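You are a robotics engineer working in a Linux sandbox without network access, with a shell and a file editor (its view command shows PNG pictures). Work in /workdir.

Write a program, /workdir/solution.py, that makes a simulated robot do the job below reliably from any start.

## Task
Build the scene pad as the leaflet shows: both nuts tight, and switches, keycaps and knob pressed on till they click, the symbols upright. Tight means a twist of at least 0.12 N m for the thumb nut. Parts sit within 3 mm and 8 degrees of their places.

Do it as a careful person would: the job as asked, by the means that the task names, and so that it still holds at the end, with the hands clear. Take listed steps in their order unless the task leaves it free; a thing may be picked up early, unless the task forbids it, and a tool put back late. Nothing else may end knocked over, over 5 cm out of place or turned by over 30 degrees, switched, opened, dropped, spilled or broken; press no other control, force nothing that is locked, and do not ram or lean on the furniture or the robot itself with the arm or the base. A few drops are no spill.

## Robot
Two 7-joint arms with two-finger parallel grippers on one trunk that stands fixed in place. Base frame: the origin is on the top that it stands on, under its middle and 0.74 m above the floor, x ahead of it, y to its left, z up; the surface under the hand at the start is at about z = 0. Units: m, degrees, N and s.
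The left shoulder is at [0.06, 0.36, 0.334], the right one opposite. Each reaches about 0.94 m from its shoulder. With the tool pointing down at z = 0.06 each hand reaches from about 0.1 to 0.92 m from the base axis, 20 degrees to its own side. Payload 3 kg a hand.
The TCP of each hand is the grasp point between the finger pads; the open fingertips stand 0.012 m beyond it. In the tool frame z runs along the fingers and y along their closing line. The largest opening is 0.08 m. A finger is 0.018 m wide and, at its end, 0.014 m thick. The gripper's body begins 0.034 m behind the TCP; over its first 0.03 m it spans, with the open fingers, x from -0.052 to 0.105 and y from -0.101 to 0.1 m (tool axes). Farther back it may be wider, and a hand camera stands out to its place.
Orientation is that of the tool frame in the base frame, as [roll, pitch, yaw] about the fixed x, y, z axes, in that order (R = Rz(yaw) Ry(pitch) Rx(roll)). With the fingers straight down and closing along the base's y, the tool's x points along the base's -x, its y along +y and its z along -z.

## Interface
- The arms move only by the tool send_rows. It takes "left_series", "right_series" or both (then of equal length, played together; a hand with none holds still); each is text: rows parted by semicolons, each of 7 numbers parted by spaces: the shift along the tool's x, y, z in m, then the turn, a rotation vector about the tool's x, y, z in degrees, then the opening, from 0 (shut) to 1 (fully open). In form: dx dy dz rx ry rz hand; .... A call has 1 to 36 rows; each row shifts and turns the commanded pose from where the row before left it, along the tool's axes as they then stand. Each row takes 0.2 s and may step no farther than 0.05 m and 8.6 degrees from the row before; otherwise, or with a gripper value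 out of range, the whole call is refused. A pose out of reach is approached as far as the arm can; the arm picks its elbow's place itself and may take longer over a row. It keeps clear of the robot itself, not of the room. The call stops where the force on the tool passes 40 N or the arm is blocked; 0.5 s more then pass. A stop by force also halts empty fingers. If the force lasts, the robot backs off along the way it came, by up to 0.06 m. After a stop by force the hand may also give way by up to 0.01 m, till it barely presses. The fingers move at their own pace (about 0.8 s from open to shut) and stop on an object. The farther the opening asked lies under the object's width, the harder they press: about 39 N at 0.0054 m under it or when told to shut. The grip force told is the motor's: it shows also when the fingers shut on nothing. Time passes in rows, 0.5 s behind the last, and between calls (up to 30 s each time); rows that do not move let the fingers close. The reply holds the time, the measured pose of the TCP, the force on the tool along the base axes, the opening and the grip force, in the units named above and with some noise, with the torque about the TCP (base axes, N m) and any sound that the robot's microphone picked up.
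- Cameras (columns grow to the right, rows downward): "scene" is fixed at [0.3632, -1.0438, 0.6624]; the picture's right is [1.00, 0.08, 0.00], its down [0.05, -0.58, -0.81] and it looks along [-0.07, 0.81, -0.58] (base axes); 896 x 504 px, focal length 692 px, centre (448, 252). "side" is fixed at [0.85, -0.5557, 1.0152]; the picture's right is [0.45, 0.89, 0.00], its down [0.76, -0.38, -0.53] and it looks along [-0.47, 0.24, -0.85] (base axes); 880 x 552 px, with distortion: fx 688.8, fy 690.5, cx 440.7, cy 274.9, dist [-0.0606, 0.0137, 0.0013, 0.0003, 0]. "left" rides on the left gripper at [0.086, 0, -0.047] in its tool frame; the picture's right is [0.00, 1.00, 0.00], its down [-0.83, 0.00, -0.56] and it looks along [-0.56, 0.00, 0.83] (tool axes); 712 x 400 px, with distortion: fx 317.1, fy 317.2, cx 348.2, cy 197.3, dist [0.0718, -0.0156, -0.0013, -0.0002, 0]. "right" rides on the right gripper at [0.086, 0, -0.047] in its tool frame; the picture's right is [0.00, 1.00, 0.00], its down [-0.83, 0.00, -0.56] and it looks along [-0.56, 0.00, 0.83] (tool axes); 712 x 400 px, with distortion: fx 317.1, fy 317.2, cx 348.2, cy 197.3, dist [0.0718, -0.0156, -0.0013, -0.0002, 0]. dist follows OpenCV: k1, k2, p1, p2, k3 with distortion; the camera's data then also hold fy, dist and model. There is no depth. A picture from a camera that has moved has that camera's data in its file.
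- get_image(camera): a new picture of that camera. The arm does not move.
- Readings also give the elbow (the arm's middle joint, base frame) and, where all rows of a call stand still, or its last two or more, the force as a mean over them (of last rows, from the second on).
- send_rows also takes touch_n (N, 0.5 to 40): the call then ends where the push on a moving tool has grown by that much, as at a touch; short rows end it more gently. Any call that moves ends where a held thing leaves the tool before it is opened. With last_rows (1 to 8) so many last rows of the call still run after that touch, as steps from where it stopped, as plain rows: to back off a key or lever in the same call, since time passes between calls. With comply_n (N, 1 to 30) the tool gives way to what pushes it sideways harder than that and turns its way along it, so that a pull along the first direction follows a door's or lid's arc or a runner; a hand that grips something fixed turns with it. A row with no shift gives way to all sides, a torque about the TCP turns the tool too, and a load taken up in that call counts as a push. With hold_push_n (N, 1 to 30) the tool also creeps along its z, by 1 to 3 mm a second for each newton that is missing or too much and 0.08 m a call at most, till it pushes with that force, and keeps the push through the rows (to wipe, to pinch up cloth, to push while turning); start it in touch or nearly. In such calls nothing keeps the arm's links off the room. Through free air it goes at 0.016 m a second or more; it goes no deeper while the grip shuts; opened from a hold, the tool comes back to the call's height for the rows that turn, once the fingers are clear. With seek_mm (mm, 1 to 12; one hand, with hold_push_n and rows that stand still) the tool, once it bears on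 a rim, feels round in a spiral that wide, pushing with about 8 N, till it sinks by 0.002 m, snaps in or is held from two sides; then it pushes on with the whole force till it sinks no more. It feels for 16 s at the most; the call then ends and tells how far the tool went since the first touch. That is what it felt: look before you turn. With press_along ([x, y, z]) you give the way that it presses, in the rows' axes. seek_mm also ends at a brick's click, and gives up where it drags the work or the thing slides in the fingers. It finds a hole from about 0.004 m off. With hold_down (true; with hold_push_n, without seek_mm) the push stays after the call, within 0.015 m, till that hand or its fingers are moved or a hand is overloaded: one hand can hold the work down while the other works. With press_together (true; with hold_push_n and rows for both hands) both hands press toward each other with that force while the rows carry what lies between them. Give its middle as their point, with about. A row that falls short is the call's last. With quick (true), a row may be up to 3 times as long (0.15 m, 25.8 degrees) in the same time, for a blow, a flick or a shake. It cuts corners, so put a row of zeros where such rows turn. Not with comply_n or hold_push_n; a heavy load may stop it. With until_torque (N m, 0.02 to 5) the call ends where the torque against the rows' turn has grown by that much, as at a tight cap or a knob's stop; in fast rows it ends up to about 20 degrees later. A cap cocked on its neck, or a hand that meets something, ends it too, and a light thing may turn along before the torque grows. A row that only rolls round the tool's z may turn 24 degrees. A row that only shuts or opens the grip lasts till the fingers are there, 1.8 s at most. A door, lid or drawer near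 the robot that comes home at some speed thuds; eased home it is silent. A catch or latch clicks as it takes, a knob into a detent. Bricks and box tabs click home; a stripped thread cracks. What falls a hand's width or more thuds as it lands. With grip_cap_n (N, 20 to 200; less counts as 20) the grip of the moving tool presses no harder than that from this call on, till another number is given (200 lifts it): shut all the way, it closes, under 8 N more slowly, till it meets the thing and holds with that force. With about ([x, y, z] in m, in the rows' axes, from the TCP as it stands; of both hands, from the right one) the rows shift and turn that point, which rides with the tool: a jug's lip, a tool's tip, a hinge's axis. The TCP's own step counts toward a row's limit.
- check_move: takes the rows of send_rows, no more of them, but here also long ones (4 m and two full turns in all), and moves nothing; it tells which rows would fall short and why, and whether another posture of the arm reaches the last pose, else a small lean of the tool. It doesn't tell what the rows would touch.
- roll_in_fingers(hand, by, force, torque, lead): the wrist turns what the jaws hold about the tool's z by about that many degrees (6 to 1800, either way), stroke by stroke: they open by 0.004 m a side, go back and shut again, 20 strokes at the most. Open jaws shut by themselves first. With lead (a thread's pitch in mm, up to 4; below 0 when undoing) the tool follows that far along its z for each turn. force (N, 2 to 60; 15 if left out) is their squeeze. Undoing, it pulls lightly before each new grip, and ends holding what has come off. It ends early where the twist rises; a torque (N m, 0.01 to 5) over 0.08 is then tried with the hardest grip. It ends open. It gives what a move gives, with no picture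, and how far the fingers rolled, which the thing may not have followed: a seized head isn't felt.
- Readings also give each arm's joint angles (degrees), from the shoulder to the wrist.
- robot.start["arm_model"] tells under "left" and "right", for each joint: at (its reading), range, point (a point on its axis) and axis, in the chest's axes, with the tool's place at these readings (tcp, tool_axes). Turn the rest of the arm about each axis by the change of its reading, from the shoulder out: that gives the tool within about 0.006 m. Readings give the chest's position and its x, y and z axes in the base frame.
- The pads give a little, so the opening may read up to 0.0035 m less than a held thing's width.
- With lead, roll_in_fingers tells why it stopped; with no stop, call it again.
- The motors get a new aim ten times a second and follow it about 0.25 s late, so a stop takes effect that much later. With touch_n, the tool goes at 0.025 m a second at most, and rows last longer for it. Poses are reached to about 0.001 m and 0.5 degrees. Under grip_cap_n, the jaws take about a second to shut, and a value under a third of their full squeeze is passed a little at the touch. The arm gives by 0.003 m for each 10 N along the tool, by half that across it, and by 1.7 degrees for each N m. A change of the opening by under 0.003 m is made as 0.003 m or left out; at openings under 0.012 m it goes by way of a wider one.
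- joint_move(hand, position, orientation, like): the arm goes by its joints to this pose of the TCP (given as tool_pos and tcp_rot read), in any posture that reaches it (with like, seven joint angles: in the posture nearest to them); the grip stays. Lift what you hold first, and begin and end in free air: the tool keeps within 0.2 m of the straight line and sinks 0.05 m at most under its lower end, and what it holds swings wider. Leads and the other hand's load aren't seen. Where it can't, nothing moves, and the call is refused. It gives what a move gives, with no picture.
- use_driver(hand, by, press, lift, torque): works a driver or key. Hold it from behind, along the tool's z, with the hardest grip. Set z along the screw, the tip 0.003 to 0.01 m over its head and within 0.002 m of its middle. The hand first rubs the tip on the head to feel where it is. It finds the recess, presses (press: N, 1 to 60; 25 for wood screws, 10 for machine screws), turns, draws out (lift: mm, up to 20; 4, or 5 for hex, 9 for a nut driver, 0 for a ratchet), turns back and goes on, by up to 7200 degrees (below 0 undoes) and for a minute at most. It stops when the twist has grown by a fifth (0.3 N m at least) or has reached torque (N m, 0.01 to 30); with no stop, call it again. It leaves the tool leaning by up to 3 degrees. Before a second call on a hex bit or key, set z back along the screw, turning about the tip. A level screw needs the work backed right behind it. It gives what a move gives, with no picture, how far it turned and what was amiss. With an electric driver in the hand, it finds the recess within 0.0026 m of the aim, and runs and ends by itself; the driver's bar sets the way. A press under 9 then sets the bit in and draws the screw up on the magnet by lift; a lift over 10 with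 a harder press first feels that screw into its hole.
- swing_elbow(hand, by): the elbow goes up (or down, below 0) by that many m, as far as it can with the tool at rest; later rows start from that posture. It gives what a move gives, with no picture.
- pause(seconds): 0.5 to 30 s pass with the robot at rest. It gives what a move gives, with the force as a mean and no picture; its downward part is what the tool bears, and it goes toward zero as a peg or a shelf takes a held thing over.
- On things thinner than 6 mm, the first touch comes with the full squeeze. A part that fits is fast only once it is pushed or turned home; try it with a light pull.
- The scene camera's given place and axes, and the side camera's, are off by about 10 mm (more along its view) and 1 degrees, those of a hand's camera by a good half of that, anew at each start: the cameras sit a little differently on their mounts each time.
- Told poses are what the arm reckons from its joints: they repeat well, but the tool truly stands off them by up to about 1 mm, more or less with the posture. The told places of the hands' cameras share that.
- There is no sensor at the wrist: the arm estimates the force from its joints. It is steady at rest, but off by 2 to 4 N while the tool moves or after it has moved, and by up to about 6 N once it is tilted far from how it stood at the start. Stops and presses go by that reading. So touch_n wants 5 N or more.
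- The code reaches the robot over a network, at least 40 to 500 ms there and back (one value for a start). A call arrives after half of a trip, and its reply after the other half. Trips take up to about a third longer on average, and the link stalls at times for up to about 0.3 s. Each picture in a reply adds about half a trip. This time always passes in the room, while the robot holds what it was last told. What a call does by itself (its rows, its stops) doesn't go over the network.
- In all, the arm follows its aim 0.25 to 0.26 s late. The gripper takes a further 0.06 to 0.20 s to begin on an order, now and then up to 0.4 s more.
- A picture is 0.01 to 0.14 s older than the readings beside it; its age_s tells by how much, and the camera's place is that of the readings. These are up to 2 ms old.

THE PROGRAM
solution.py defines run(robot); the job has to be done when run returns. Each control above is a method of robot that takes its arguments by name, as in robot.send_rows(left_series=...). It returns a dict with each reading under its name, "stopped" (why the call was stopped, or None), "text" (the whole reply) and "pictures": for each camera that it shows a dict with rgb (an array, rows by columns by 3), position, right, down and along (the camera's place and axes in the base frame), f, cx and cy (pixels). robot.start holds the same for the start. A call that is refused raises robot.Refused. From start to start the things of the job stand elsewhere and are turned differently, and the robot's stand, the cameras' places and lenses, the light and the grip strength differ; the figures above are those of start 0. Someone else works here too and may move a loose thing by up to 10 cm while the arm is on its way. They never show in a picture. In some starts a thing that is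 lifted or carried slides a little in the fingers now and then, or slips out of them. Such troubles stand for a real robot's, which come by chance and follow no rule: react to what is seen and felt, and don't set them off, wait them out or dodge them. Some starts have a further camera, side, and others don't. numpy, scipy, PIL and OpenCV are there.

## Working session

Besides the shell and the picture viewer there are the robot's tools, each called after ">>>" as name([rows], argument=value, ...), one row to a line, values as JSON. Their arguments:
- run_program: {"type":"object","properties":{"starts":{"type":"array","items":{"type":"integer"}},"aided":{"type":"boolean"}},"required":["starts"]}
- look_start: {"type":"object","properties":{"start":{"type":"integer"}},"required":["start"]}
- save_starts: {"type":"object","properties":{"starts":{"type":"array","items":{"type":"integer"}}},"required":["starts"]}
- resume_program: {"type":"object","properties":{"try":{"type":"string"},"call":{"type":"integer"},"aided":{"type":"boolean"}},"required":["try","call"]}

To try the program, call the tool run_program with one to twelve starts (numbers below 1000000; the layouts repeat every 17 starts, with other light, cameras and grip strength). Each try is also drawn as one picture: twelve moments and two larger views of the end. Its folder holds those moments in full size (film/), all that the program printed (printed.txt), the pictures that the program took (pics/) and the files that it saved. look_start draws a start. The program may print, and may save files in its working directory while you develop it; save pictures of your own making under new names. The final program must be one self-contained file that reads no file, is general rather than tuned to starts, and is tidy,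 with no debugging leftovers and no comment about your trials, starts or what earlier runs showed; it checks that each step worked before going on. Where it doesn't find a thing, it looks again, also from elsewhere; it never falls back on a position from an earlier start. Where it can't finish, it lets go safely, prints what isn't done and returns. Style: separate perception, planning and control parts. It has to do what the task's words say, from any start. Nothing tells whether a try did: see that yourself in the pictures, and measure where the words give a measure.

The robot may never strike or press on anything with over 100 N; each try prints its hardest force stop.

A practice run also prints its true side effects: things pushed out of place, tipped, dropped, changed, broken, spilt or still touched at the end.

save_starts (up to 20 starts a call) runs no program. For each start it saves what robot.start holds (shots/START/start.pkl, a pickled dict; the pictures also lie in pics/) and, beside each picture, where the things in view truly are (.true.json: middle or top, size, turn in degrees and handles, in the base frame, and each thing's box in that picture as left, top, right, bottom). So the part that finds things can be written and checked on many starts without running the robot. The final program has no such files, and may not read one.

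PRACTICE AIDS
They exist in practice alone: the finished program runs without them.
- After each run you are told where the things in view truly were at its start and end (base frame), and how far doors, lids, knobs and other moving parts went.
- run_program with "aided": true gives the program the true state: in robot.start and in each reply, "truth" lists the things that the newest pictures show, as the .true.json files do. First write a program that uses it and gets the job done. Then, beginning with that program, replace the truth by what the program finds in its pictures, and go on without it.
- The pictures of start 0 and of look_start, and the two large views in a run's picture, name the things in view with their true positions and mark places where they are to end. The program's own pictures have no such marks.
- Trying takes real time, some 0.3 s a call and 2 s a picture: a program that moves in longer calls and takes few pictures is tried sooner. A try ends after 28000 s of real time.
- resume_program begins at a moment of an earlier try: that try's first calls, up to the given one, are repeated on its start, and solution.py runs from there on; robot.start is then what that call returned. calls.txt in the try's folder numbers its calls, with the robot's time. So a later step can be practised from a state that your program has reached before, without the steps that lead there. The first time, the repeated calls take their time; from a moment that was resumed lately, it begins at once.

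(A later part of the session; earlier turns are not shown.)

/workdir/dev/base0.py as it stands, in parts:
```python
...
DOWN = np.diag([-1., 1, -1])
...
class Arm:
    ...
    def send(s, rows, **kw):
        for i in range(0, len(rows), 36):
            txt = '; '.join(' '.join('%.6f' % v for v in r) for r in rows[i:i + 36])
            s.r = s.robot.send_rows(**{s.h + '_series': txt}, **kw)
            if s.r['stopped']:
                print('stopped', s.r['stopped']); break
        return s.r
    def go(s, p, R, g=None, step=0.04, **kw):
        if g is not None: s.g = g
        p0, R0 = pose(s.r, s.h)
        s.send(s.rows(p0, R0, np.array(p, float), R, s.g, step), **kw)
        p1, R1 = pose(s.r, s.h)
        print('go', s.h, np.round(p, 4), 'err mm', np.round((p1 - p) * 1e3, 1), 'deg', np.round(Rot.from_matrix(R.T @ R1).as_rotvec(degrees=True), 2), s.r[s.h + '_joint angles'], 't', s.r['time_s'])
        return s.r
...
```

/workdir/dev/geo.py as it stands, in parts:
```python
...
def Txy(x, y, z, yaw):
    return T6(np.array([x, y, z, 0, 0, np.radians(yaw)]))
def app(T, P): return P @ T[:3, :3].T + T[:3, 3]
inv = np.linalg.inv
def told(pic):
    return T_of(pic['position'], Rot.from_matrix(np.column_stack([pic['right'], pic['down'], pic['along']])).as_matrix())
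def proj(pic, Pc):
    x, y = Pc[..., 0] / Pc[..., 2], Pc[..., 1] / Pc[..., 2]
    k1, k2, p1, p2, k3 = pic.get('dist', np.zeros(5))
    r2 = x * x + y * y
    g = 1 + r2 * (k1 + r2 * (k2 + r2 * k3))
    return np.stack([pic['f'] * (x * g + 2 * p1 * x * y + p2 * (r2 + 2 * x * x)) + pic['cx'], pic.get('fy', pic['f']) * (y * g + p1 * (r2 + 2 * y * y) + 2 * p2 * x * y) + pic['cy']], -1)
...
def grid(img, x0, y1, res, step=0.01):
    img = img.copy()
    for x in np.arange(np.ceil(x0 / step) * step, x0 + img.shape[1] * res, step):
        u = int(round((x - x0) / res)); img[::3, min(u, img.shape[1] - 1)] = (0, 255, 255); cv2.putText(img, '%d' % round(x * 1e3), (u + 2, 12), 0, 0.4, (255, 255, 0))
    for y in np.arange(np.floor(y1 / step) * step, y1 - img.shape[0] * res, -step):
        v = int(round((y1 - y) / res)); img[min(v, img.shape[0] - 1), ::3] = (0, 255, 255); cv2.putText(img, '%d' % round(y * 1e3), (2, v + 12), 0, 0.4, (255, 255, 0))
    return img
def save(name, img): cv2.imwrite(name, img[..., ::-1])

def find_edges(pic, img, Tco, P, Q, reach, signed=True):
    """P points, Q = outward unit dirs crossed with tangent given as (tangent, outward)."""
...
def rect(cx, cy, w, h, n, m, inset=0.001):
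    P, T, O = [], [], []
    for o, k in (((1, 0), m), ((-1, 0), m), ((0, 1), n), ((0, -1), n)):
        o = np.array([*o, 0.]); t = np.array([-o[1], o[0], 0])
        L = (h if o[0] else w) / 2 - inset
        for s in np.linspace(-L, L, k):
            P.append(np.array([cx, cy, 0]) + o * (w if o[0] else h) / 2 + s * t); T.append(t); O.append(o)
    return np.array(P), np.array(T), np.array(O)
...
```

View /workdir/tmp/a.png

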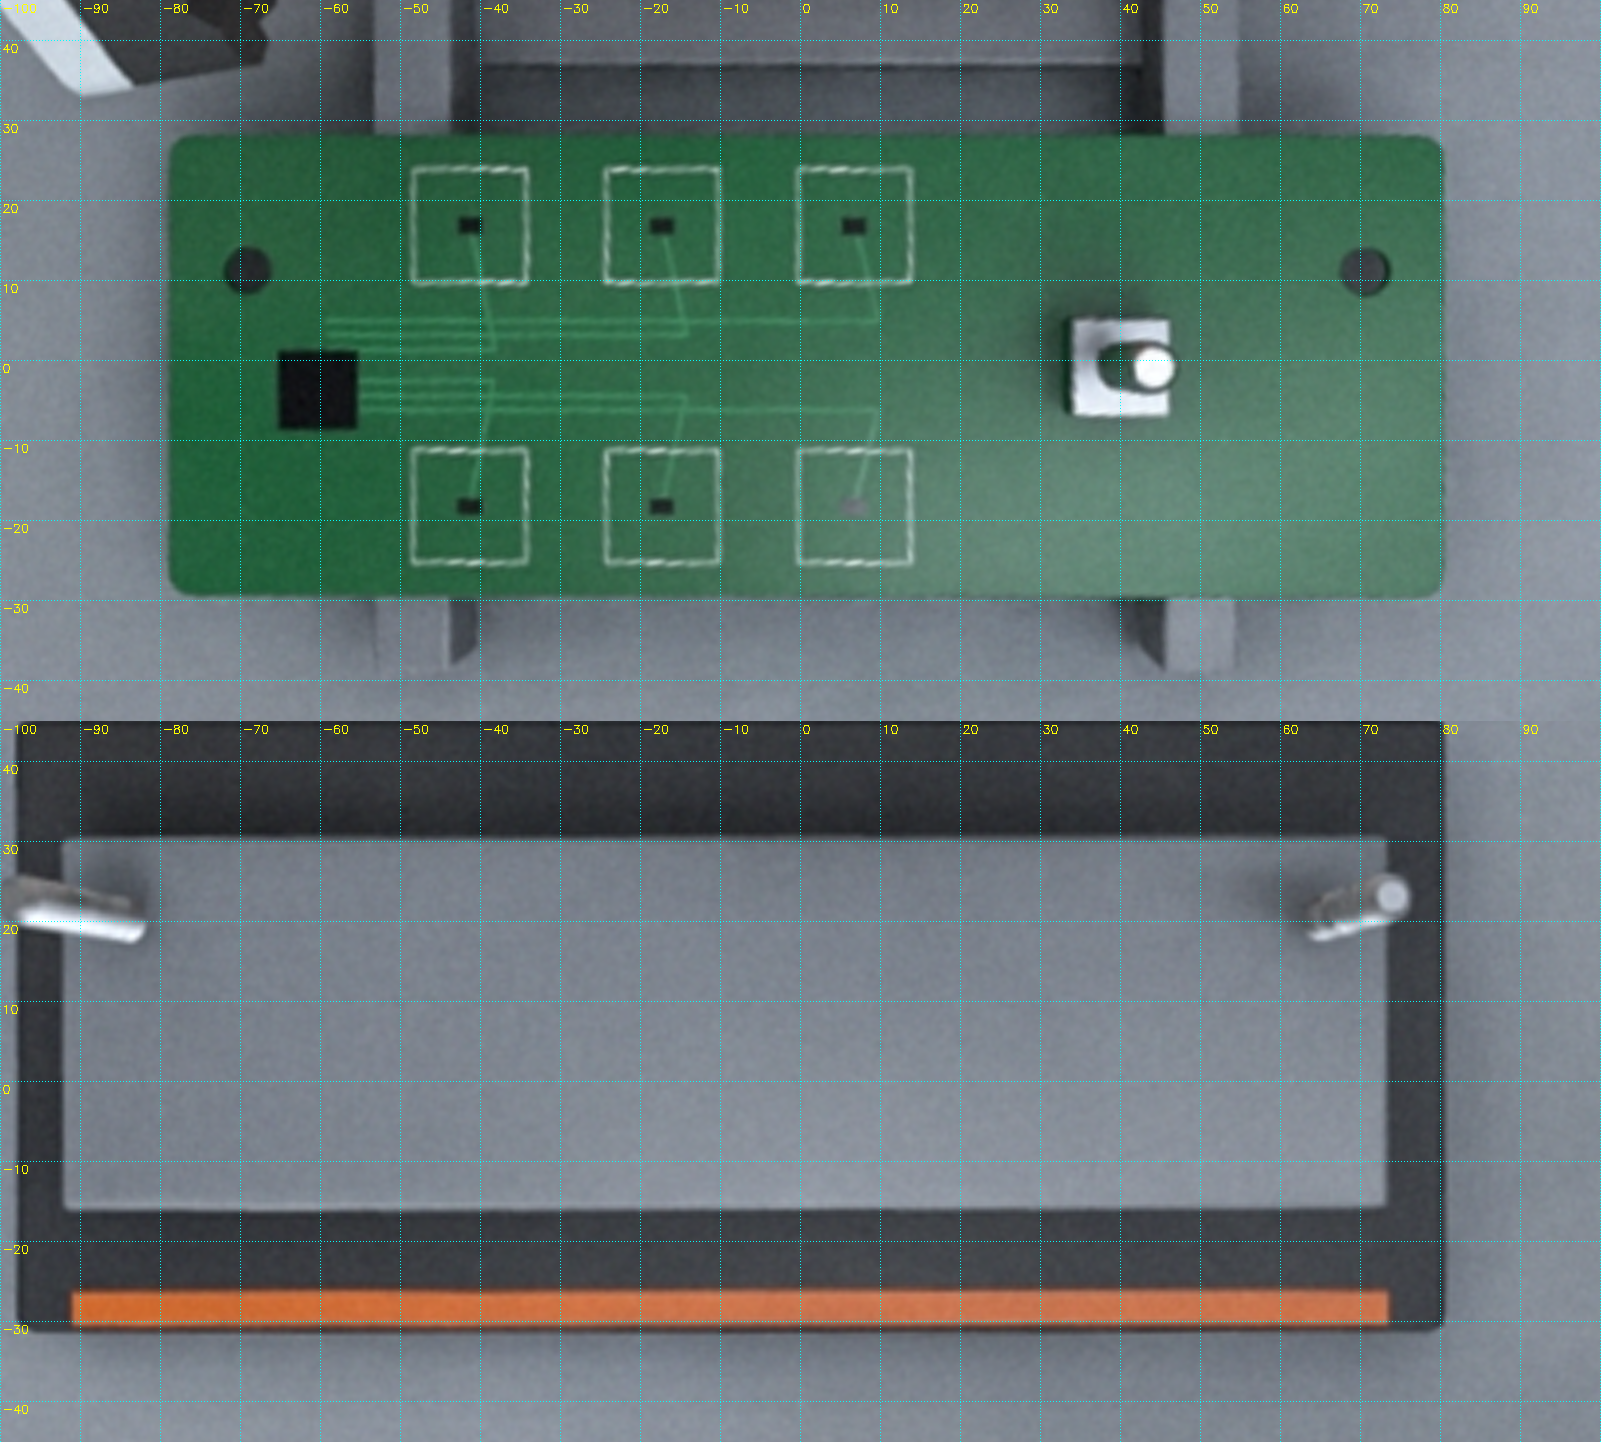

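```bash
cd /workdir/dev; cat > cal2.py <<'EOF'
from geo import *
log=pickle.load(open('../runs/004_start4/log.pkl','rb'))
D,O=pickle.load(open('cal4.pkl','rb'))
views=[l['pic'] for l in log[20:32]]
# g: slab w,h,z ; deck w,h,z,y ; stripe w,h,y,z
G=np.array([176,76,6,152,43,14,0,160,4,-35,6.2])*1e-3
def up(e,z): return e[0]+[0,0,z],e[1],e[2]
def model(g):
    return [up(rect(0,0,g[0],g[1],40,14,0.005),g[2]),up(rect(0,g[6],g[3],g[4],40,10,0.002),g[5]),up(rect(0,g[9],g[7],g[8],40,2,0.001),g[10])]
x=np.r_[0.2765,-0.2495,0,np.radians(-90),G]
def O_(x): return Txy(x[0],x[1],0,np.degrees(x[3]))
for reach in [8,6,4,3,2,2]:
    M=[]
    for p in views:
        rgb=p['rgb'].astype(float); Tco=inv(told(p)@D)@O_(x); c=inv(Tco)[:3,3]; m=[]
        for k,((P,T,Ou),f) in enumerate(zip(model(x[4:]),[-rgb.mean(2),rgb.mean(2),rgb[...,0]-rgb[...,2]])):
            e,n,w=find_edges(p,f,Tco,P,(T,Ou),reach)
            ok=(w>6)&((((c-P)*Ou).sum(1)<0)|(k==2))
            m.append((ok,e[ok],n[ok]))
        M.append(m)
    def res(x):
        mo=model(x[4:])
        return np.concatenate([((proj(p,app(inv(told(p)@D)@O_(x),mo[k][0][ok]))-e)*n).sum(1) for p,m in zip(views,M) for k,(ok,e,n) in enumerate(m)])
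    r=least_squares(res,x,loss='cauchy',f_scale=reach/5,x_scale=1e-3,max_nfev=20); x=r.x
    print(np.round(x[:2]*1e3,2),np.degrees(x[3]),np.round(x[4:]*1e3,2),np.median(np.abs(r.fun)))
B=O_(x)
pickle.dump(B,open('base4.pkl','wb'))
# vertical-plane rectification through the studs
def vrect(p,T,x0,x1,z0,z1,res):
    X,Z=np.meshgrid(np.arange(x0,x1,res),np.arange(z1,z0,-res))
    uv=proj(p,app(inv(told(p)@D)@T,np.stack([X,0*X,Z],-1))).astype(np.float32)
    return grid(cv2.remap(p['rgb'],uv[...,0],uv[...,1],cv2.INTER_CUBIC),x0,z1,res,0.005)
ims=[]
def side(i,c):
    p=log[i]['pic']; cam=(told(p)@D)[:3,3]; d=c-cam
    return vrect(p,Txy(c[0],c[1],0,np.degrees(np.arctan2(d[1],d[0]))-90),-0.012,0.012,0.0,0.04,0.0001)
for i,sx in [(22,1),(22,-1),(24,1),(31,1),(31,-1)]:
    ims.append(side(i,app(B,np.array([sx*0.07,0.012,0]))))
Bd=Txy(0.2925,0.008,0,-99.1)
ims.append(side(4,app(Bd,np.array([0.038,0,0]))))
ims.append(side(14,app(Bd,np.array([0.038,0,0]))))
save('../tmp/a.png',np.hstack(ims))
EOF
python3 cal2.py
```

```text
[ 275.96 -249.67] -89.89285780456302 [ 1.7562e+02  7.5560e+01  6.5900e+00  1.5575e+02  4.3790e+01  1.3420e+01
 -1.4000e-01  1.6035e+02  4.2900e+00 -3.4630e+01  7.9700e+00] 0.1665990433873852
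[ 275.81 -249.68] -89.89751134032193 [ 1.7557e+02  7.5790e+01  6.6600e+00  1.5584e+02  4.3810e+01  1.3400e+01
  2.0000e-02  1.6034e+02  4.2900e+00 -3.4470e+01  7.9700e+00] 0.1616382341839039
[ 275.76 -249.68] -89.90214538383826 [ 1.7550e+02  7.5800e+01  6.7200e+00  1.5584e+02  4.3800e+01  1.3400e+01
  6.0000e-02  1.6035e+02  4.2900e+00 -3.4430e+01  7.9700e+00] 0.16106321823050707
[ 275.76 -249.68] -89.90160043593183 [ 1.7549e+02  7.5790e+01  6.7300e+00  1.5584e+02  4.3800e+01  1.3410e+01
  6.0000e-02  1.6036e+02  4.2800e+00 -3.4430e+01  7.9700e+00] 0.15896362614612763
[ 275.75 -249.67] -89.90055884738405 [ 1.7548e+02  7.5790e+01  6.7400e+00  1.5582e+02  4.3790e+01  1.3420e+01
  6.0000e-02  1.6037e+02  4.2800e+00 -3.4420e+01  7.9600e+00] 0.15735962159877392
[ 275.75 -249.67] -89.90056187847503 [ 1.7548e+02  7.5790e+01  6.7400e+00  1.5582e+02  4.3790e+01  1.3420e+01
  6.0000e-02  1.6037e+02  4.2800e+00 -3.4420e+01  7.9600e+00] 0.15732995939775118
```

View /workdir/tmp/a.png

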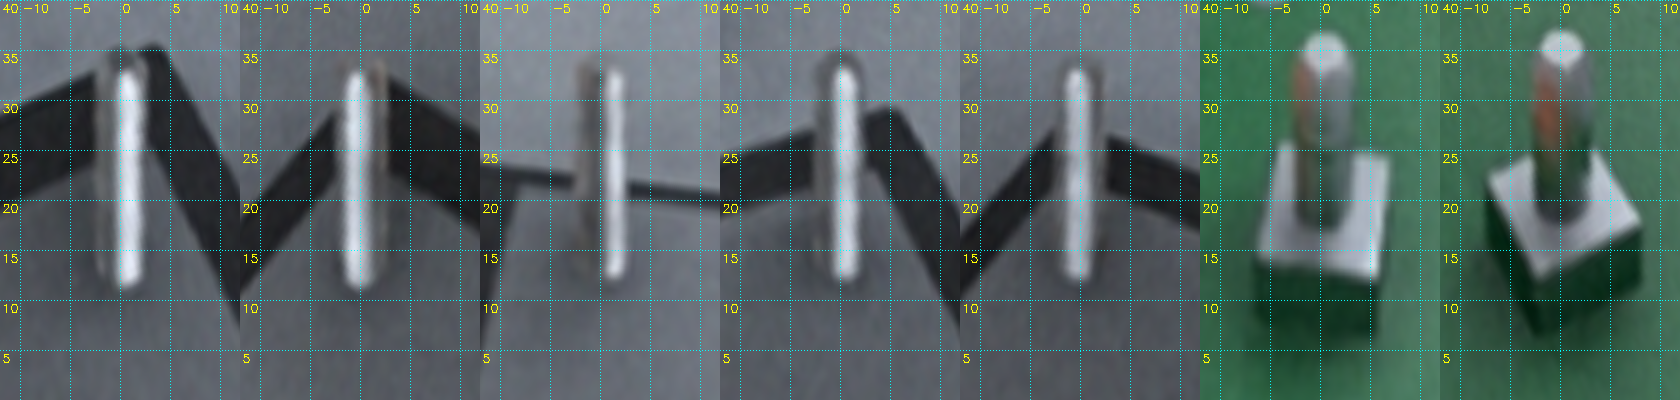

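```bash
cd /workdir; cat dev/base0.py > solution.py; cat >> solution.py <<'EOF'

def run(robot):
    A = Arm(robot, 'left')
    A.go([0.33, 0.05, 0.25], DOWN)
    A.go([0.3, 0.09, 0.05], DOWN)
    def st(tag, r):
        print(tag, np.round((np.array(r['left_tool_pos']) - [0.3, 0.09, 0.05]) * 1e3, 1), r['left_tcp_rot'], r['left_force'], r['left_moment'], r['left_finger_gap'], r['left_finger_force'], r['time_s'], r['stopped'])
    def s(tag, rows, **kw):
        st(tag, A.send(rows, **kw))
    st('pause', robot.pause(seconds=0.5)); st('pause', robot.pause(seconds=1)); st('pause', robot.pause(seconds=3))
    for i in range(3): s('zero', [[0, 0, 0, 0, 0, 0, 1]])
    for d in (0.0002, -0.0002, 0.0005, -0.0005):
        for ax in range(3):
            for i in range(4):
                r = [0, 0, 0, 0, 0, 0, 1]; r[ax] = d
                s(f'ax{ax} {d*1e3}', [r])
    for i in range(4): s('yaw .2', [[0, 0, 0, 0, 0, 0.2, 1]])
    for i in range(4): s('yaw -.2', [[0, 0, 0, 0, 0, -0.2, 1]])
    for i in range(3):
        s('down 20', [[0, 0, 0.005, 0, 0, 0, 1]] * 4)
        s('up 20', [[0, 0, -0.005, 0, 0, 0, 1]] * 4)
    for i in range(2):
        s('x 20', [[0.01, 0, 0, 0, 0, 0, 1]] * 2)
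        s('x -20', [[-0.01, 0, 0, 0, 0, 0, 1]] * 2)
    for g in (0.5, 0.3, 0.25, 0.2, 0.1, 0.0):
        s(f'grip {g}', [[0, 0, 0, 0, 0, 0, g]]); robot.get_image(camera='left')
    s('touch', [[0, 0, 0.002, 0, 0, 0, 0]] * 25, touch_n=5); print(A.r['text'])
    st('pause', robot.pause(seconds=1))
    s('up', [[0, 0, -0.005, 0, 0, 0, 0]])
    s('touch', [[0, 0, 0.0005, 0, 0, 0, 0]] * 25, touch_n=5)
    st('pause', robot.pause(seconds=1))
    for i in range(6): s('push', [[0, 0, 0.001, 0, 0, 0, 0]])
    s('up', [[0, 0, -0.01, 0, 0, 0, 0]])
    s('hold', [[0, 0, 0, 0, 0, 0, 0]] * 10, hold_push_n=10); print(A.r['text'])
    s('hold', [[0, 0, 0, 0, 0, 0, 0]] * 10, hold_push_n=30)
    s('up', [[0, 0, -0.03, 0, 0, 0, 0]])
    print(robot.check_move(left_series='0 0 -0.1 0 0 0 1; 0.3 0.3 0 0 0 100 1; -1 0 0 0 0 0 1'))
    try:
        r = robot.joint_move(hand='left', position=[0.3, 0.2, 0.2], orientation=[180, 0, 90]); print(r['text'])
    except robot.Refused as e: print('refused', e)
    try:
        r = robot.swing_elbow(hand='left', by=-0.1); print(r['text'])
    except robot.Refused as e: print('refused', e)
EOF
```

```text
(no output)
```

>>> run_program(starts=[9])

```text
start 9: the program ran to its end; ended at 110 s after 104 calls; force stops 0; side effects: none; picture: runs/005_start9/film.png
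truly, at the start (base frame, m): scene pad board middle [0.07, 0.146, 0.012], turned 97.0 degrees; switch plate middle [0.363, 0.225, 0.015], turned -72.0 degrees; thumb nut middle [0.256, -0.164, 0.006], turned -44.0 degrees; thumb nut middle [0.165, -0.189, 0.006], turned -163.0 degrees; key switch middle [0.057, -0.205, 0.008], turned -146.0 degrees; key switch middle [0.371, -0.14, 0.008], turned 27.0 degrees; key switch middle [0.131, -0.264, 0.008], turned -165.0 degrees; key switch middle [0.373, -0.102, 0.008], turned -18.0 degrees; record keycap middle [0.114, -0.041, 0.005], turned -157.0 degrees; play keycap middle [0.399, -0.204, 0.005], turned -105.0 degrees; pause keycap middle [0.268, -0.24, 0.005], turned -145.0 degrees; stop keycap middle [0.143, -0.001, 0.005], turned 0.0 degrees; plus keycap middle [0.087, -0.082, 0.005], turned 142.0 degrees; volume knob middle [0.154, -0.074, 0.008], turned 25.0 degrees; leaflet middle [0.557, -0.018, 0.133], turned -83.0 degrees; parts rest middle [0.319, 0.211, 0.006], turned -72.0 degrees
truly, at the end (base frame, m): scene pad board middle [0.07, 0.146, 0.012], turned 97.0 degrees; switch plate middle [0.363, 0.225, 0.015], turned -72.0 degrees; thumb nut middle [0.256, -0.164, 0.006], turned -44.0 degrees; thumb nut middle [0.165, -0.189, 0.006], turned -163.0 degrees; key switch middle [0.057, -0.205, 0.008], turned -146.0 degrees; key switch middle [0.371, -0.14, 0.008], turned 27.0 degrees; key switch middle [0.131, -0.264, 0.008], turned -165.0 degrees; key switch middle [0.373, -0.102, 0.008], turned -18.0 degrees; key switch middle [0.368, 0.063, 0.008], turned 97.0 degrees; record keycap middle [0.114, -0.041, 0.005], turned -157.0 degrees; play keycap middle [0.399, -0.204, 0.005], turned -105.0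 degrees; pause keycap middle [0.268, -0.24, 0.005], turned -145.0 degrees; stop keycap middle [0.143, -0.001, 0.005], turned 0.0 degrees; plus keycap middle [0.087, -0.082, 0.005], turned 142.0 degrees; volume knob middle [0.154, -0.074, 0.008], turned 25.0 degrees; parts rest middle [0.319, 0.211, 0.006], turned -72.0 degrees
.1, 0.8, 0.2]
right_mean force: [0.14, 0.58, 0.27]
right_moment: [-0.05, 0.04, -0.02]
right_finger_gap: 0.08
right_finger_force: 0.1
right_joint angles: [-12.2, -31.5, 0.8, 151.5, 0.5, 60.1, -11.8]
right_elbow: [-0.033, -0.339, 0.6471]
left joints allow a turn about the tool's z of: [310.0, -120.0]
chest position: [0.0001, -0.0001, 0.3339]
chest axes: [[1.0, 0.0, 0.0001], [0.0, 1.0, 0.0], [-0.0001, 0.0, 1.0]]
head pan, tilt: [-7.7, 70.0]
hold [ -0.6   0.4 -37.6] [180.0, 0.0, -180.0] [-5.9, 4.0, 29.4] [0.16, 0.09, 0.1] 0.0 35.6 104.9 None
up [ -1.1   0.3 -16.9] [179.9, -0.2, -180.0] [1.8, -0.4, 1.4] [0.05, 0.21, -0.12] 0.0 35.0 105.8 None
{'stopped': None, 'text': 'left hand would fall short: row 2, 3 (row 2: joint 4 at its end (1 is at the shoulder); short by 0.326 m and 77.0 degrees; no clear posture reaches the last pose from here)', 'left hand would fall short': 'row 2, 3 (row 2: joint 4 at its end (1 is at the shoulder); short by 0.326 m and 77.0 degrees; no clear posture reaches the last pose from here)', 'pictures': {}}
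time_s: 108.6
left_tool_pos: [0.2998, 0.2002, 0.2]
left_tcp_rot: [179.9, 0.2, 90.0]
left_force: [0.0, -0.3, 0.7]
left_moment: [0.14, 0.05, -0.05]
left_finger_gap: 0.0
left_finger_force: 35.4
left_joint angles: [76.9, -51.0, -54.0, 170.6, -48.6, 56.7, -22.2]
left_elbow: [0.0761, 0.5838, 0.5709]
right_tool_pos: [0.4197, -0.4323, 0.3194]
right_tcp_rot: [180.0, 0.0, -179.9]
right_force: [0.5, 0.5, -0.2]
right_moment: [-0.04, 0.09, -0.05]
right_finger_gap: 0.08
right_finger_force: 0.1
right_joint angles: [-12.2, -31.5, 0.8, 151.5, 0.5, 60.1, -11.8]
right_elbow: [-0.033, -0.3389, 0.6469]
chest position: [0.0001, -0.0001, 0.3339]
chest axes: [[1.0, 0.0, 0.0], [0.0, 1.0, 0.0], [0.0, 0.0, 1.0]]
head pan, tilt: [-7.7, 70.0]
time_s: 109.9
left_tool_pos: [0.3002, 0.1999, 0.2]
left_tcp_rot: [179.9, 0.3, 90.1]
left_force: [0.2, 0.2, 0.8]
left_moment: [0.07, 0.04, 0.0]
left_finger_gap: 0.0
left_finger_force: 35.4
left_joint angles: [89.7, -69.1, -67.1, 168.3, -63.5, 73.8, -11.4]
left_elbow: [0.1351, 0.6441, 0.4772]
right_tool_pos: [0.4196, -0.4325, 0.3193]
right_tcp_rot: [180.0, 0.0, -180.0]
right_force: [0.9, -0.1, -0.4]
right_moment: [0.12, 0.2, -0.05]
right_finger_gap: 0.08
right_finger_force: 0.0
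right_joint angles: [-12.2, -31.5, 0.8, 151.5, 0.4, 60.1, -11.8]
right_elbow: [-0.033, -0.3389, 0.6469]
chest position: [0.0001, -0.0001, 0.3339]
chest axes: [[1.0, -0.0001, 0.0], [0.0001, 1.0, 0.0001], [0.0, -0.0001, 1.0]]
head pan, tilt: [-7.7, 70.0]
```

```bash
cd /workdir; grep -v '^right_\|^chest\|^head' runs/005_start9/printed.txt | cut -c1-700
```

```text
go left [0.33 0.05 0.25] err mm [-0.2  0.4  0.4] deg [ 0.1 -0.3 -0.1] [39.3, -17.3, 9.8, 150.4, 3.8, 46.5, 46.2] t 1.4
go left [0.3  0.09 0.05] err mm [-0.6 -0.1  0. ] deg [-0.1  0.2  0. ] [39.0, 11.5, 6.9, 161.2, -9.8, 7.7, 55.5] t 3.3
pause [-0.6  0.1 -0.3] [179.9, -0.2, -180.0] [-0.3, 0.5, 1.6] [-0.03, 0.0, 0.07] 0.08 0.0 4.4 None
pause [-0.6  0.2 -0.3] [179.9, -0.2, -180.0] [-0.4, 0.5, 1.6] [-0.03, -0.02, 0.08] 0.08 0.0 6.1 None
pause [-0.6  0.2 -0.3] [179.9, -0.2, -180.0] [-0.2, 0.5, 1.6] [-0.04, -0.01, 0.08] 0.08 0.1 9.7 None
zero [-0.6  0.2 -0.3] [179.9, -0.2, -180.0] [-0.3, 0.4, 1.6] [-0.02, -0.01, 0.08] 0.08 0.2 10.6 None
zero [-0.6  0.2 -0.3] [179.9, -0.2, -180.0] [-0.2, 0.5, 1.5] [-0.04, -0.01, 0.07] 0.08 0.1 11.4 None
zero [-0.6  0.2 -0.3] [179.9, -0.2, -180.0] [-0.2, 0.5, 1.6] [-0.04, -0.01, 0.08] 0.08 0.1 12.3 None
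ax0 0.2 [-0.6  0.2 -0.3] [179.9, -0.2, -180.0] [-0.2, 0.5, 1.5] [-0.04, -0.01, 0.07] 0.08 0.1 13.1 None
ax0 0.2 [-0.6  0.2 -0.3] [179.9, -0.2, -180.0] [-0.2, 0.6, 1.6] [-0.04, -0.01, 0.08] 0.08 0.1 14.0 None
ax0 0.2 [-1.6  0.1 -0.1] [179.9, -0.2, -180.0] [0.1, 0.3, 1.4] [0.07, 0.01, 0.07] 0.08 0.0 14.8 None
ax0 0.2 [-1.5  0.1  0. ] [179.9, -0.2, -180.0] [0.0, 0.4, 1.5] [0.06, 0.01, 0.07] 0.08 0.0 15.7 None
ax1 0.2 [-1.6  0.1  0. ] [179.9, -0.2, -180.0] [0.1, 0.4, 1.5] [0.06, 0.01, 0.07] 0.08 0.0 16.5 None
ax1 0.2 [-1.6  0.1  0. ] [179.9, -0.2, -180.0] [0.1, 0.4, 1.4] [0.06, 0.01, 0.07] 0.08 0.1 17.4 None
ax1 0.2 [-1.6  0.1  0. ] [179.9, -0.2, -180.0] [0.1, 0.4, 1.4] [0.06, 0.01, 0.07] 0.08 0.1 18.2 None
ax1 0.2 [-1.6  1.2 -0.2] [179.9, -0.2, -180.0] [0.1, 0.2, 1.4] [0.05, -0.03, 0.06] 0.08 0.0 19.1 None
ax2 0.2 [-1.6  1.2 -0.2] [179.9, -0.2, -180.0] [0.2, 0.2, 1.5] [0.05, -0.03, 0.06] 0.08 0.0 19.9 None
ax2 0.2 [-1.6  1.2 -0.2] [179.9, -0.2, -180.0] [0.1, 0.2, 1.4] [0.06, -0.04, 0.06] 0.08 0.2 20.8 None
ax2 0.2 [-1.6  1.2 -0.2] [179.9, -0.2, -180.0] [0.1, 0.2, 1.5] [0.06, -0.03, 0.06] 0.08 0.0 21.6 None
ax2 0.2 [-1.6  1.2 -0.2] [179.9, -0.2, -180.0] [0.2, 0.2, 1.4] [0.06, -0.02, 0.06] 0.08 0.1 22.4 None
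ax0 -0.2 [-1.6  1.2 -0.2] [179.9, -0.2, -180.0] [0.1, 0.2, 1.5] [0.05, -0.03, 0.06] 0.08 0.0 23.3 None
ax0 -0.2 [-1.6  1.2 -0.2] [179.9, -0.2, -180.0] [0.1, 0.2, 1.5] [0.06, -0.03, 0.07] 0.08 0.0 24.2 None
ax0 -0.2 [-0.7  0.9 -0.9] [179.9, -0.2, -180.0] [0.1, 0.3, 1.7] [0.01, 0.01, 0.05] 0.08 0.1 25.0 None
ax0 -0.2 [-0.8  1.  -1. ] [179.9, -0.2, -180.0] [0.0, 0.3, 1.6] [0.01, 0.0, 0.05] 0.08 0.1 25.9 None
ax1 -0.2 [-0.8  1.  -1. ] [179.9, -0.2, -180.0] [0.1, 0.3, 1.7] [0.01, 0.01, 0.05] 0.08 0.0 26.7 None
ax1 -0.2 [-0.8  0.4 -1. ] [179.9, -0.2, -180.0] [0.3, 0.4, 1.2] [-0.03, 0.08, 0.04] 0.08 0.2 27.6 None
ax1 -0.2 [-0.7  0.4 -0.9] [179.9, -0.2, -180.0] [0.3, 0.4, 1.4] [-0.02, 0.07, 0.04] 0.08 0.1 28.4 None
ax1 -0.2 [-0.7  0.4 -0.9] [179.9, -0.2, -180.0] [0.3, 0.3, 1.4] [-0.01, 0.08, 0.04] 0.08 0.1 29.3 None
ax2 -0.2 [-0.7  0.4 -0.9] [179.9, -0.2, -180.0] [0.3, 0.3, 1.3] [-0.01, 0.07, 0.04] 0.08 0.3 30.1 None
ax2 -0.2 [-0.7  0.4 -0.9] [179.9, -0.2, -180.0] [0.3, 0.3, 1.3] [-0.01, 0.08, 0.04] 0.08 0.1 31.0 None
ax2 -0.2 [-0.7  0.4 -0.9] [179.9, -0.2, -180.0] [0.2, 0.3, 1.3] [-0.02, 0.07, 0.04] 0.08 0.2 31.8 None
ax2 -0.2 [-0.9 -0.7  0. ] [179.9, -0.2, -180.0] [0.2, -0.5, 1.4] [0.07, 0.12, 0.02] 0.08 0.1 32.7 None
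ax0 0.5 [-0.9 -0.7  0. ] [179.9, -0.2, -180.0] [0.3, -0.5, 1.5] [0.07, 0.12, 0.02] 0.08 0.0 33.5 None
ax0 0.5 [-1.9 -0.3  0.2] [179.9, -0.2, -180.0] [0.1, -0.4, 1.3] [0.12, 0.07, -0.01] 0.08 0.1 34.4 None
ax0 0.5 [-1.8 -0.4  0.2] [179.9, -0.2, -180.0] [0.2, -0.4, 1.3] [0.12, 0.07, -0.01] 0.08 0.0 35.2 None
ax0 0.5 [-3.  -0.1  0.2] [179.9, -0.2, -180.0] [0.2, -0.3, 1.0] [0.1, -0.01, -0.02] 0.08 0.0 36.1 None
ax1 0.5 [-2.6  0.8  0. ] [179.9, -0.2, -180.0] [-0.2, -0.6, 1.3] [0.13, -0.08, -0.01] 0.08 0.0 36.9 None
ax1 0.5 [-2.6  0.8  0. ] [179.9, -0.2, -180.0] [-0.1, -0.6, 1.2] [0.13, -0.07, -0.01] 0.08 0.1 37.8 None
ax1 0.5 [-2.5  1.7 -0.1] [179.9, -0.2, -180.0] [-0.1, -0.8, 1.4] [0.11, -0.07, 0.04] 0.08 0.0 38.6 None
ax1 0.5 [-2.5  1.7 -0.1] [179.9, -0.2, -180.0] [-0.3, -0.8, 1.4] [0.11, -0.09, 0.04] 0.08 0.1 39.5 None
ax2 0.5 [-2.5  1.7 -0.1] [179.9, -0.2, -180.0] [-0.2, -0.7, 1.5] [0.11, -0.09, 0.03] 0.08 0.1 40.4 None
ax2 0.5 [-2.7  1.8 -1.3] [179.9, -0.2, -180.0] [-0.2, -0.7, 2.1] [0.1, -0.04, 0.08] 0.08 0.2 41.2 None
ax2 0.5 [-2.7  1.8 -1.3] [179.9, -0.2, -180.0] [-0.2, -0.7, 2.0] [0.1, -0.04, 0.08] 0.08 0.2 42.0 None
ax2 0.5 [-2.6  1.8 -2.2] [179.9, -0.2, -180.0] [-0.2, -0.3, 2.1] [0.05, -0.07, 0.13] 0.08 0.1 42.9 None
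ax0 -0.5 [-2.6  1.8 -2.2] [179.9, -0.2, -180.0] [-0.3, -0.4, 2.1] [0.05, -0.08, 0.13] 0.08 0.1 43.7 None
ax0 -0.5 [-1.5  1.7 -2.2] [179.9, -0.2, -180.0] [-0.2, 0.2, 2.2] [-0.1, -0.05, 0.07] 0.08 0.0 44.6 None
ax0 -0.5 [-1.6  1.7 -2.2] [179.9, -0.2, -180.0] [-0.3, 0.1, 2.4] [-0.09, -0.06, 0.07] 0.08 0.0 45.5 None
ax0 -0.5 [-0.3  1.4 -2. ] [179.9, -0.2, -180.0] [0.1, 0.5, 2.1] [-0.19, 0.01, 0.1] 0.08 0.0 46.3 None
ax1 -0.5 [-0.4  1.5 -2.1] [179.9, -0.2, -180.0] [0.1, 0.6, 2.2] [-0.2, 0.01, 0.1] 0.08 0.0 47.1 None
ax1 -0.5 [-0.4  1.5 -2. ] [179.9, -0.2, -180.0] [0.1, 0.6, 2.2] [-0.19, 0.01, 0.09] 0.08 0.0 48.0 None
ax1 -0.5 [-0.7  0.6 -2.3] [179.9, -0.2, -180.0] [0.2, 0.7, 2.2] [-0.14, 0.05, 0.05] 0.08 0.0 48.8 None
ax1 -0.5 [-0.7  0.7 -2.3] [179.9, -0.2, -180.0] [0.2, 0.8, 2.2] [-0.15, 0.04, 0.05] 0.08 0.1 49.7 None
ax2 -0.5 [-0.6 -0.4 -1. ] [179.9, -0.2, -180.0] [0.2, 0.6, 1.6] [-0.07, 0.09, -0.02] 0.08 0.0 50.5 None
ax2 -0.5 [-1.1  0.  -0.8] [179.9, -0.2, -180.0] [0.7, 0.0, 1.7] [0.02, 0.08, -0.01] 0.08 0.1 51.4 None
ax2 -0.5 [-1.1  0.  -0.8] [179.9, -0.2, -180.0] [0.7, -0.1, 1.7] [0.02, 0.08, -0.01] 0.08 0.0 52.2 None
ax2 -0.5 [-1.1  0.1  0.2] [179.9, -0.2, -180.0] [0.5, -0.1, 1.8] [0.03, 0.09, -0.06] 0.08 0.0 53.1 None
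yaw .2 [-1.   0.1  0.2] [179.9, -0.2, -180.0] [0.5, 0.0, 1.8] [0.02, 0.09, -0.06] 0.08 0.0 53.9 None
yaw .2 [-1.   0.   0.1] [179.9, -0.2, 179.5] [0.6, -0.1, 1.7] [0.02, 0.08, -0.03] 0.08 0.1 54.8 None
yaw .2 [-1.   0.1  0.1] [179.9, -0.2, 179.5] [0.6, -0.1, 1.7] [0.03, 0.09, -0.04] 0.08 0.0 55.6 None
yaw .2 [-1.   0.1  0.1] [179.9, -0.2, 179.0] [0.6, -0.1, 1.7] [0.01, 0.1, -0.04] 0.08 0.0 56.5 None
yaw -.2 [-1.   0.1  0.1] [179.9, -0.2, 179.0] [0.6, -0.2, 1.8] [0.01, 0.11, -0.04] 0.08 0.1 57.3 None
yaw -.2 [-1.   0.1  0.1] [179.9, -0.2, 179.5] [0.5, -0.2, 1.5] [0.01, 0.07, -0.09] 0.08 0.0 58.2 None
yaw -.2 [-1.   0.1  0.1] [179.9, -0.2, 179.5] [0.5, -0.2, 1.5] [0.01, 0.07, -0.1] 0.08 0.0 59.0 None
yaw -.2 [-1.   0.1  0. ] [179.9, -0.2, -180.0] [0.5, -0.2, 1.3] [0.0, 0.12, -0.06] 0.08 0.0 59.9 None
down 20 [ -0.8  -0.1 -20. ] [179.9, -0.2, -180.0] [0.6, -0.8, 1.1] [0.11, 0.15, 0.18] 0.08 0.1 61.3 None
up 20 [-0.6  0.1 -0.1] [179.9, -0.2, -180.0] [0.3, 1.0, 0.3] [-0.06, 0.07, -0.2] 0.08 0.1 62.8 None
down 20 [ -0.9  -0.2 -20.5] [179.9, -0.2, -180.0] [0.4, 1.4, 0.6] [-0.07, 0.05, 0.18] 0.08 0.1 64.2 None
up 20 [-1.  -0.1 -0.2] [179.9, -0.2, -180.0] [0.5, 0.7, 0.2] [-0.12, 0.06, -0.06] 0.08 0.1 65.7 None
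down 20 [ -0.8  -0.5 -20.2] [179.9, -0.2, -180.0] [0.3, 1.1, 1.5] [-0.1, 0.03, 0.11] 0.08 0.1 67.1 None
up 20 [-0.7 -0.1 -0.3] [179.9, -0.2, -180.0] [0.4, 1.3, 0.8] [-0.12, 0.12, -0.15] 0.08 0.0 68.5 None
x 20 [-20.8  -0.3  -0.1] [179.9, -0.1, -180.0] [0.7, 0.0, 1.2] [0.13, 0.17, -0.09] 0.08 0.1 69.6 None
x -20 [-0.5  0.1 -0.4] [179.9, -0.2, -180.0] [-0.5, 1.0, 0.8] [-0.16, -0.07, -0.04] 0.08 0.1 70.7 None
x 20 [-20.4   0.3   0.1] [179.9, -0.1, -180.0] [1.5, 0.3, 0.8] [0.18, 0.2, 0.06] 0.08 0.1 71.7 None
x -20 [-0.8  0.3 -0.1] [179.9, -0.2, -180.0] [-0.4, -0.3, 0.5] [-0.12, -0.07, 0.03] 0.08 0.1 72.8 None
grip 0.5 [-0.9  0.4 -0.2] [179.9, -0.2, -180.0] [-0.5, -0.3, 0.5] [-0.12, -0.07, 0.03] 0.04 0.0 74.0 None
grip 0.3 [-0.9  0.4 -0.2] [179.9, -0.2, -180.0] [-0.4, -0.4, 0.5] [-0.12, -0.07, 0.02] 0.024 0.1 75.3 None
grip 0.25 [-0.9  0.4 -0.3] [179.9, -0.2, -180.0] [-0.5, -0.3, 0.6] [-0.12, -0.07, 0.02] 0.02 0.0 76.9 None
grip 0.2 [-0.9  0.4 -0.3] [179.9, -0.2, -180.0] [-0.5, -0.4, 0.5] [-0.11, -0.07, 0.03] 0.016 0.1 78.5 None
grip 0.1 [-0.9  0.5 -0.3] [179.9, -0.2, -180.0] [-0.5, -0.4, 0.5] [-0.11, -0.08, 0.02] 0.008 0.2 79.7 None
grip 0.0 [-0.9  0.5 -0.4] [179.9, -0.2, -180.0] [-0.4, -0.3, 0.5] [-0.12, -0.06, 0.03] 0.0 35.2 81.0 None
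stopped stopped in row 21 (left hand): the force on the tool changed by as much as was asked; the commanded pose now lies on the row's line, as far along as the tool got
touch [ -0.5   0.1 -37.5] [179.9, -0.2, -180.0] [-0.7, -0.4, 2.2] [0.06, -0.01, 0.04] 0.0 35.7 86.2 stopped in row 21 (left hand): the force on the tool changed by as much as was asked; the commanded pose now lies on the row's line, as far along as the tool got
time_s: 86.2
left_tool_pos: [0.2995, 0.0901, 0.0125]
left_tcp_rot: [179.9, -0.2, -180.0]
left_force: [-0.7, -0.4, 2.2]
left_moment: [0.06, -0.01, 0.04]
left_finger_gap: 0.0
left_finger_force: 35.7
left_joint angles: [44.3, 20.1, 1.0, 158.9, -12.6, 1.3, 57.8]
left_elbow: [0.1918, 0.229, 0.6019]
left joints allow a turn about the tool's z of: [310.0, -120.0]
stopped in row 21 (left hand): the force on the tool changed by as much as was asked; the commanded pose now lies on the row's line, as far along as the tool got
pause [ -0.5   0.1 -37.6] [179.9, -0.2, -180.0] [-0.6, -0.2, 2.6] [0.06, -0.01, 0.04] 0.0 35.4 87.8 None
up [ -0.8  -0.1 -32.2] [179.9, -0.2, -180.0] [0.3, -1.1, 1.2] [0.15, 0.08, -0.05] 0.0 35.6 88.7 None
stopped stopped in row 14 (left hand): the force on the tool changed by as much as was asked; the commanded pose now lies on the row's line, as far along as the tool got
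touch [ -0.8   0.4 -37.6] [179.9, -0.2, -180.0] [-0.2, -0.5, 1.8] [0.13, 0.08, 0.03] 0.0 35.8 92.1 stopped in row 14 (left hand): the force on the tool changed by as much as was asked; the commanded pose now lies on the row's line, as far along as the tool got
pause [ -0.6   0.3 -37.6] [179.9, -0.2, -180.0] [0.0, -0.7, 1.7] [0.12, 0.08, 0.03] 0.0 35.6 93.7 None
push [ -0.6   0.3 -37.6] [179.9, -0.2, -180.0] [-0.8, -0.1, 4.7] [0.11, 0.06, 0.03] 0.0 35.4 94.5 None
push [ -0.6   0.3 -37.6] [-180.0, -0.1, -180.0] [-1.4, 0.6, 7.7] [0.1, 0.04, 0.02] 0.0 35.1 95.4 None
push [ -0.7   0.3 -37.6] [-180.0, -0.1, -180.0] [-2.2, 1.2, 10.7] [0.11, 0.02, 0.01] 0.0 35.1 96.2 None
push [ -0.7   0.3 -37.6] [180.0, 0.0, -180.0] [-2.7, 2.0, 13.9] [0.11, 0.01, 0.04] 0.0 35.4 97.1 None
push [ -0.7   0.3 -37.6] [180.0, 0.0, -180.0] [-3.2, 2.6, 16.5] [0.11, 0.02, 0.01] 0.0 35.5 97.9 None
push [ -0.7   0.3 -37.6] [180.0, 0.0, -180.0] [-3.7, 3.3, 19.8] [0.13, 0.03, 0.02] 0.0 35.4 98.8 None
up [ -0.7   0.1 -33.3] [179.9, -0.2, -180.0] [-0.4, -1.1, 1.0] [0.15, 0.08, -0.18] 0.0 36.0 99.6 None
hold [ -0.6   0.4 -37.6] [-180.0, -0.1, -180.0] [-2.3, 0.0, 11.0] [0.1, 0.05, 0.09] 0.0 36.0 102.3 None
time_s: 102.3
left_tool_pos: [0.2994, 0.0904, 0.0124]
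left_tcp_rot: [-180.0, -0.1, -180.0]
left_force: [-2.3, 0.0, 11.0]
left_mean force: [-1.93, -0.33, 8.49]
left_moment: [0.1, 0.05, 0.09]
left_finger_gap: 0.0
left_finger_force: 36.0
left_joint angles: [44.6, 20.2, 0.7, 159.0, -12.4, 1.0, 57.7]
left_elbow: [0.1922, 0.2279, 0.6021]
left joints allow a turn about the tool's z of: [310.0, -120.0]
hold [ -0.6   0.4 -37.6] [180.0, 0.0, -180.0] [-5.9, 4.0, 29.4] [0.16, 0.09, 0.1] 0.0 35.6 104.9 None
up [ -1.1   0.3 -16.9] [179.9, -0.2, -180.0] [1.8, -0.4, 1.4] [0.05, 0.21, -0.12] 0.0 35.0 105.8 None
{'stopped': None, 'text': 'left hand would fall short: row 2, 3 (row 2: joint 4 at its end (1 is at the shoulder); short by 0.326 m and 77.0 degrees; no clear posture reaches the last pose from here)', 'left hand would fall short': 'row 2, 3 (row 2: joint 4 at its end (1 is at the shoulder); short by 0.326 m and 77.0 degrees; no clear posture reaches the last pose from here)', 'pictures': {}}
time_s: 108.6
left_tool_pos: [0.2998, 0.2002, 0.2]
left_tcp_rot: [179.9, 0.2, 90.0]
left_force: [0.0, -0.3, 0.7]
left_moment: [0.14, 0.05, -0.05]
left_finger_gap: 0.0
left_finger_force: 35.4
left_joint angles: [76.9, -51.0, -54.0, 170.6, -48.6, 56.7, -22.2]
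left_elbow: [0.0761, 0.5838, 0.5709]
time_s: 109.9
left_tool_pos: [0.3002, 0.1999, 0.2]
left_tcp_rot: [179.9, 0.3, 90.1]
left_force: [0.2, 0.2, 0.8]
left_moment: [0.07, 0.04, 0.0]
left_finger_gap: 0.0
left_finger_force: 35.4
left_joint angles: [89.7, -69.1, -67.1, 168.3, -63.5, 73.8, -11.4]
left_elbow: [0.1351, 0.6441, 0.4772]
```

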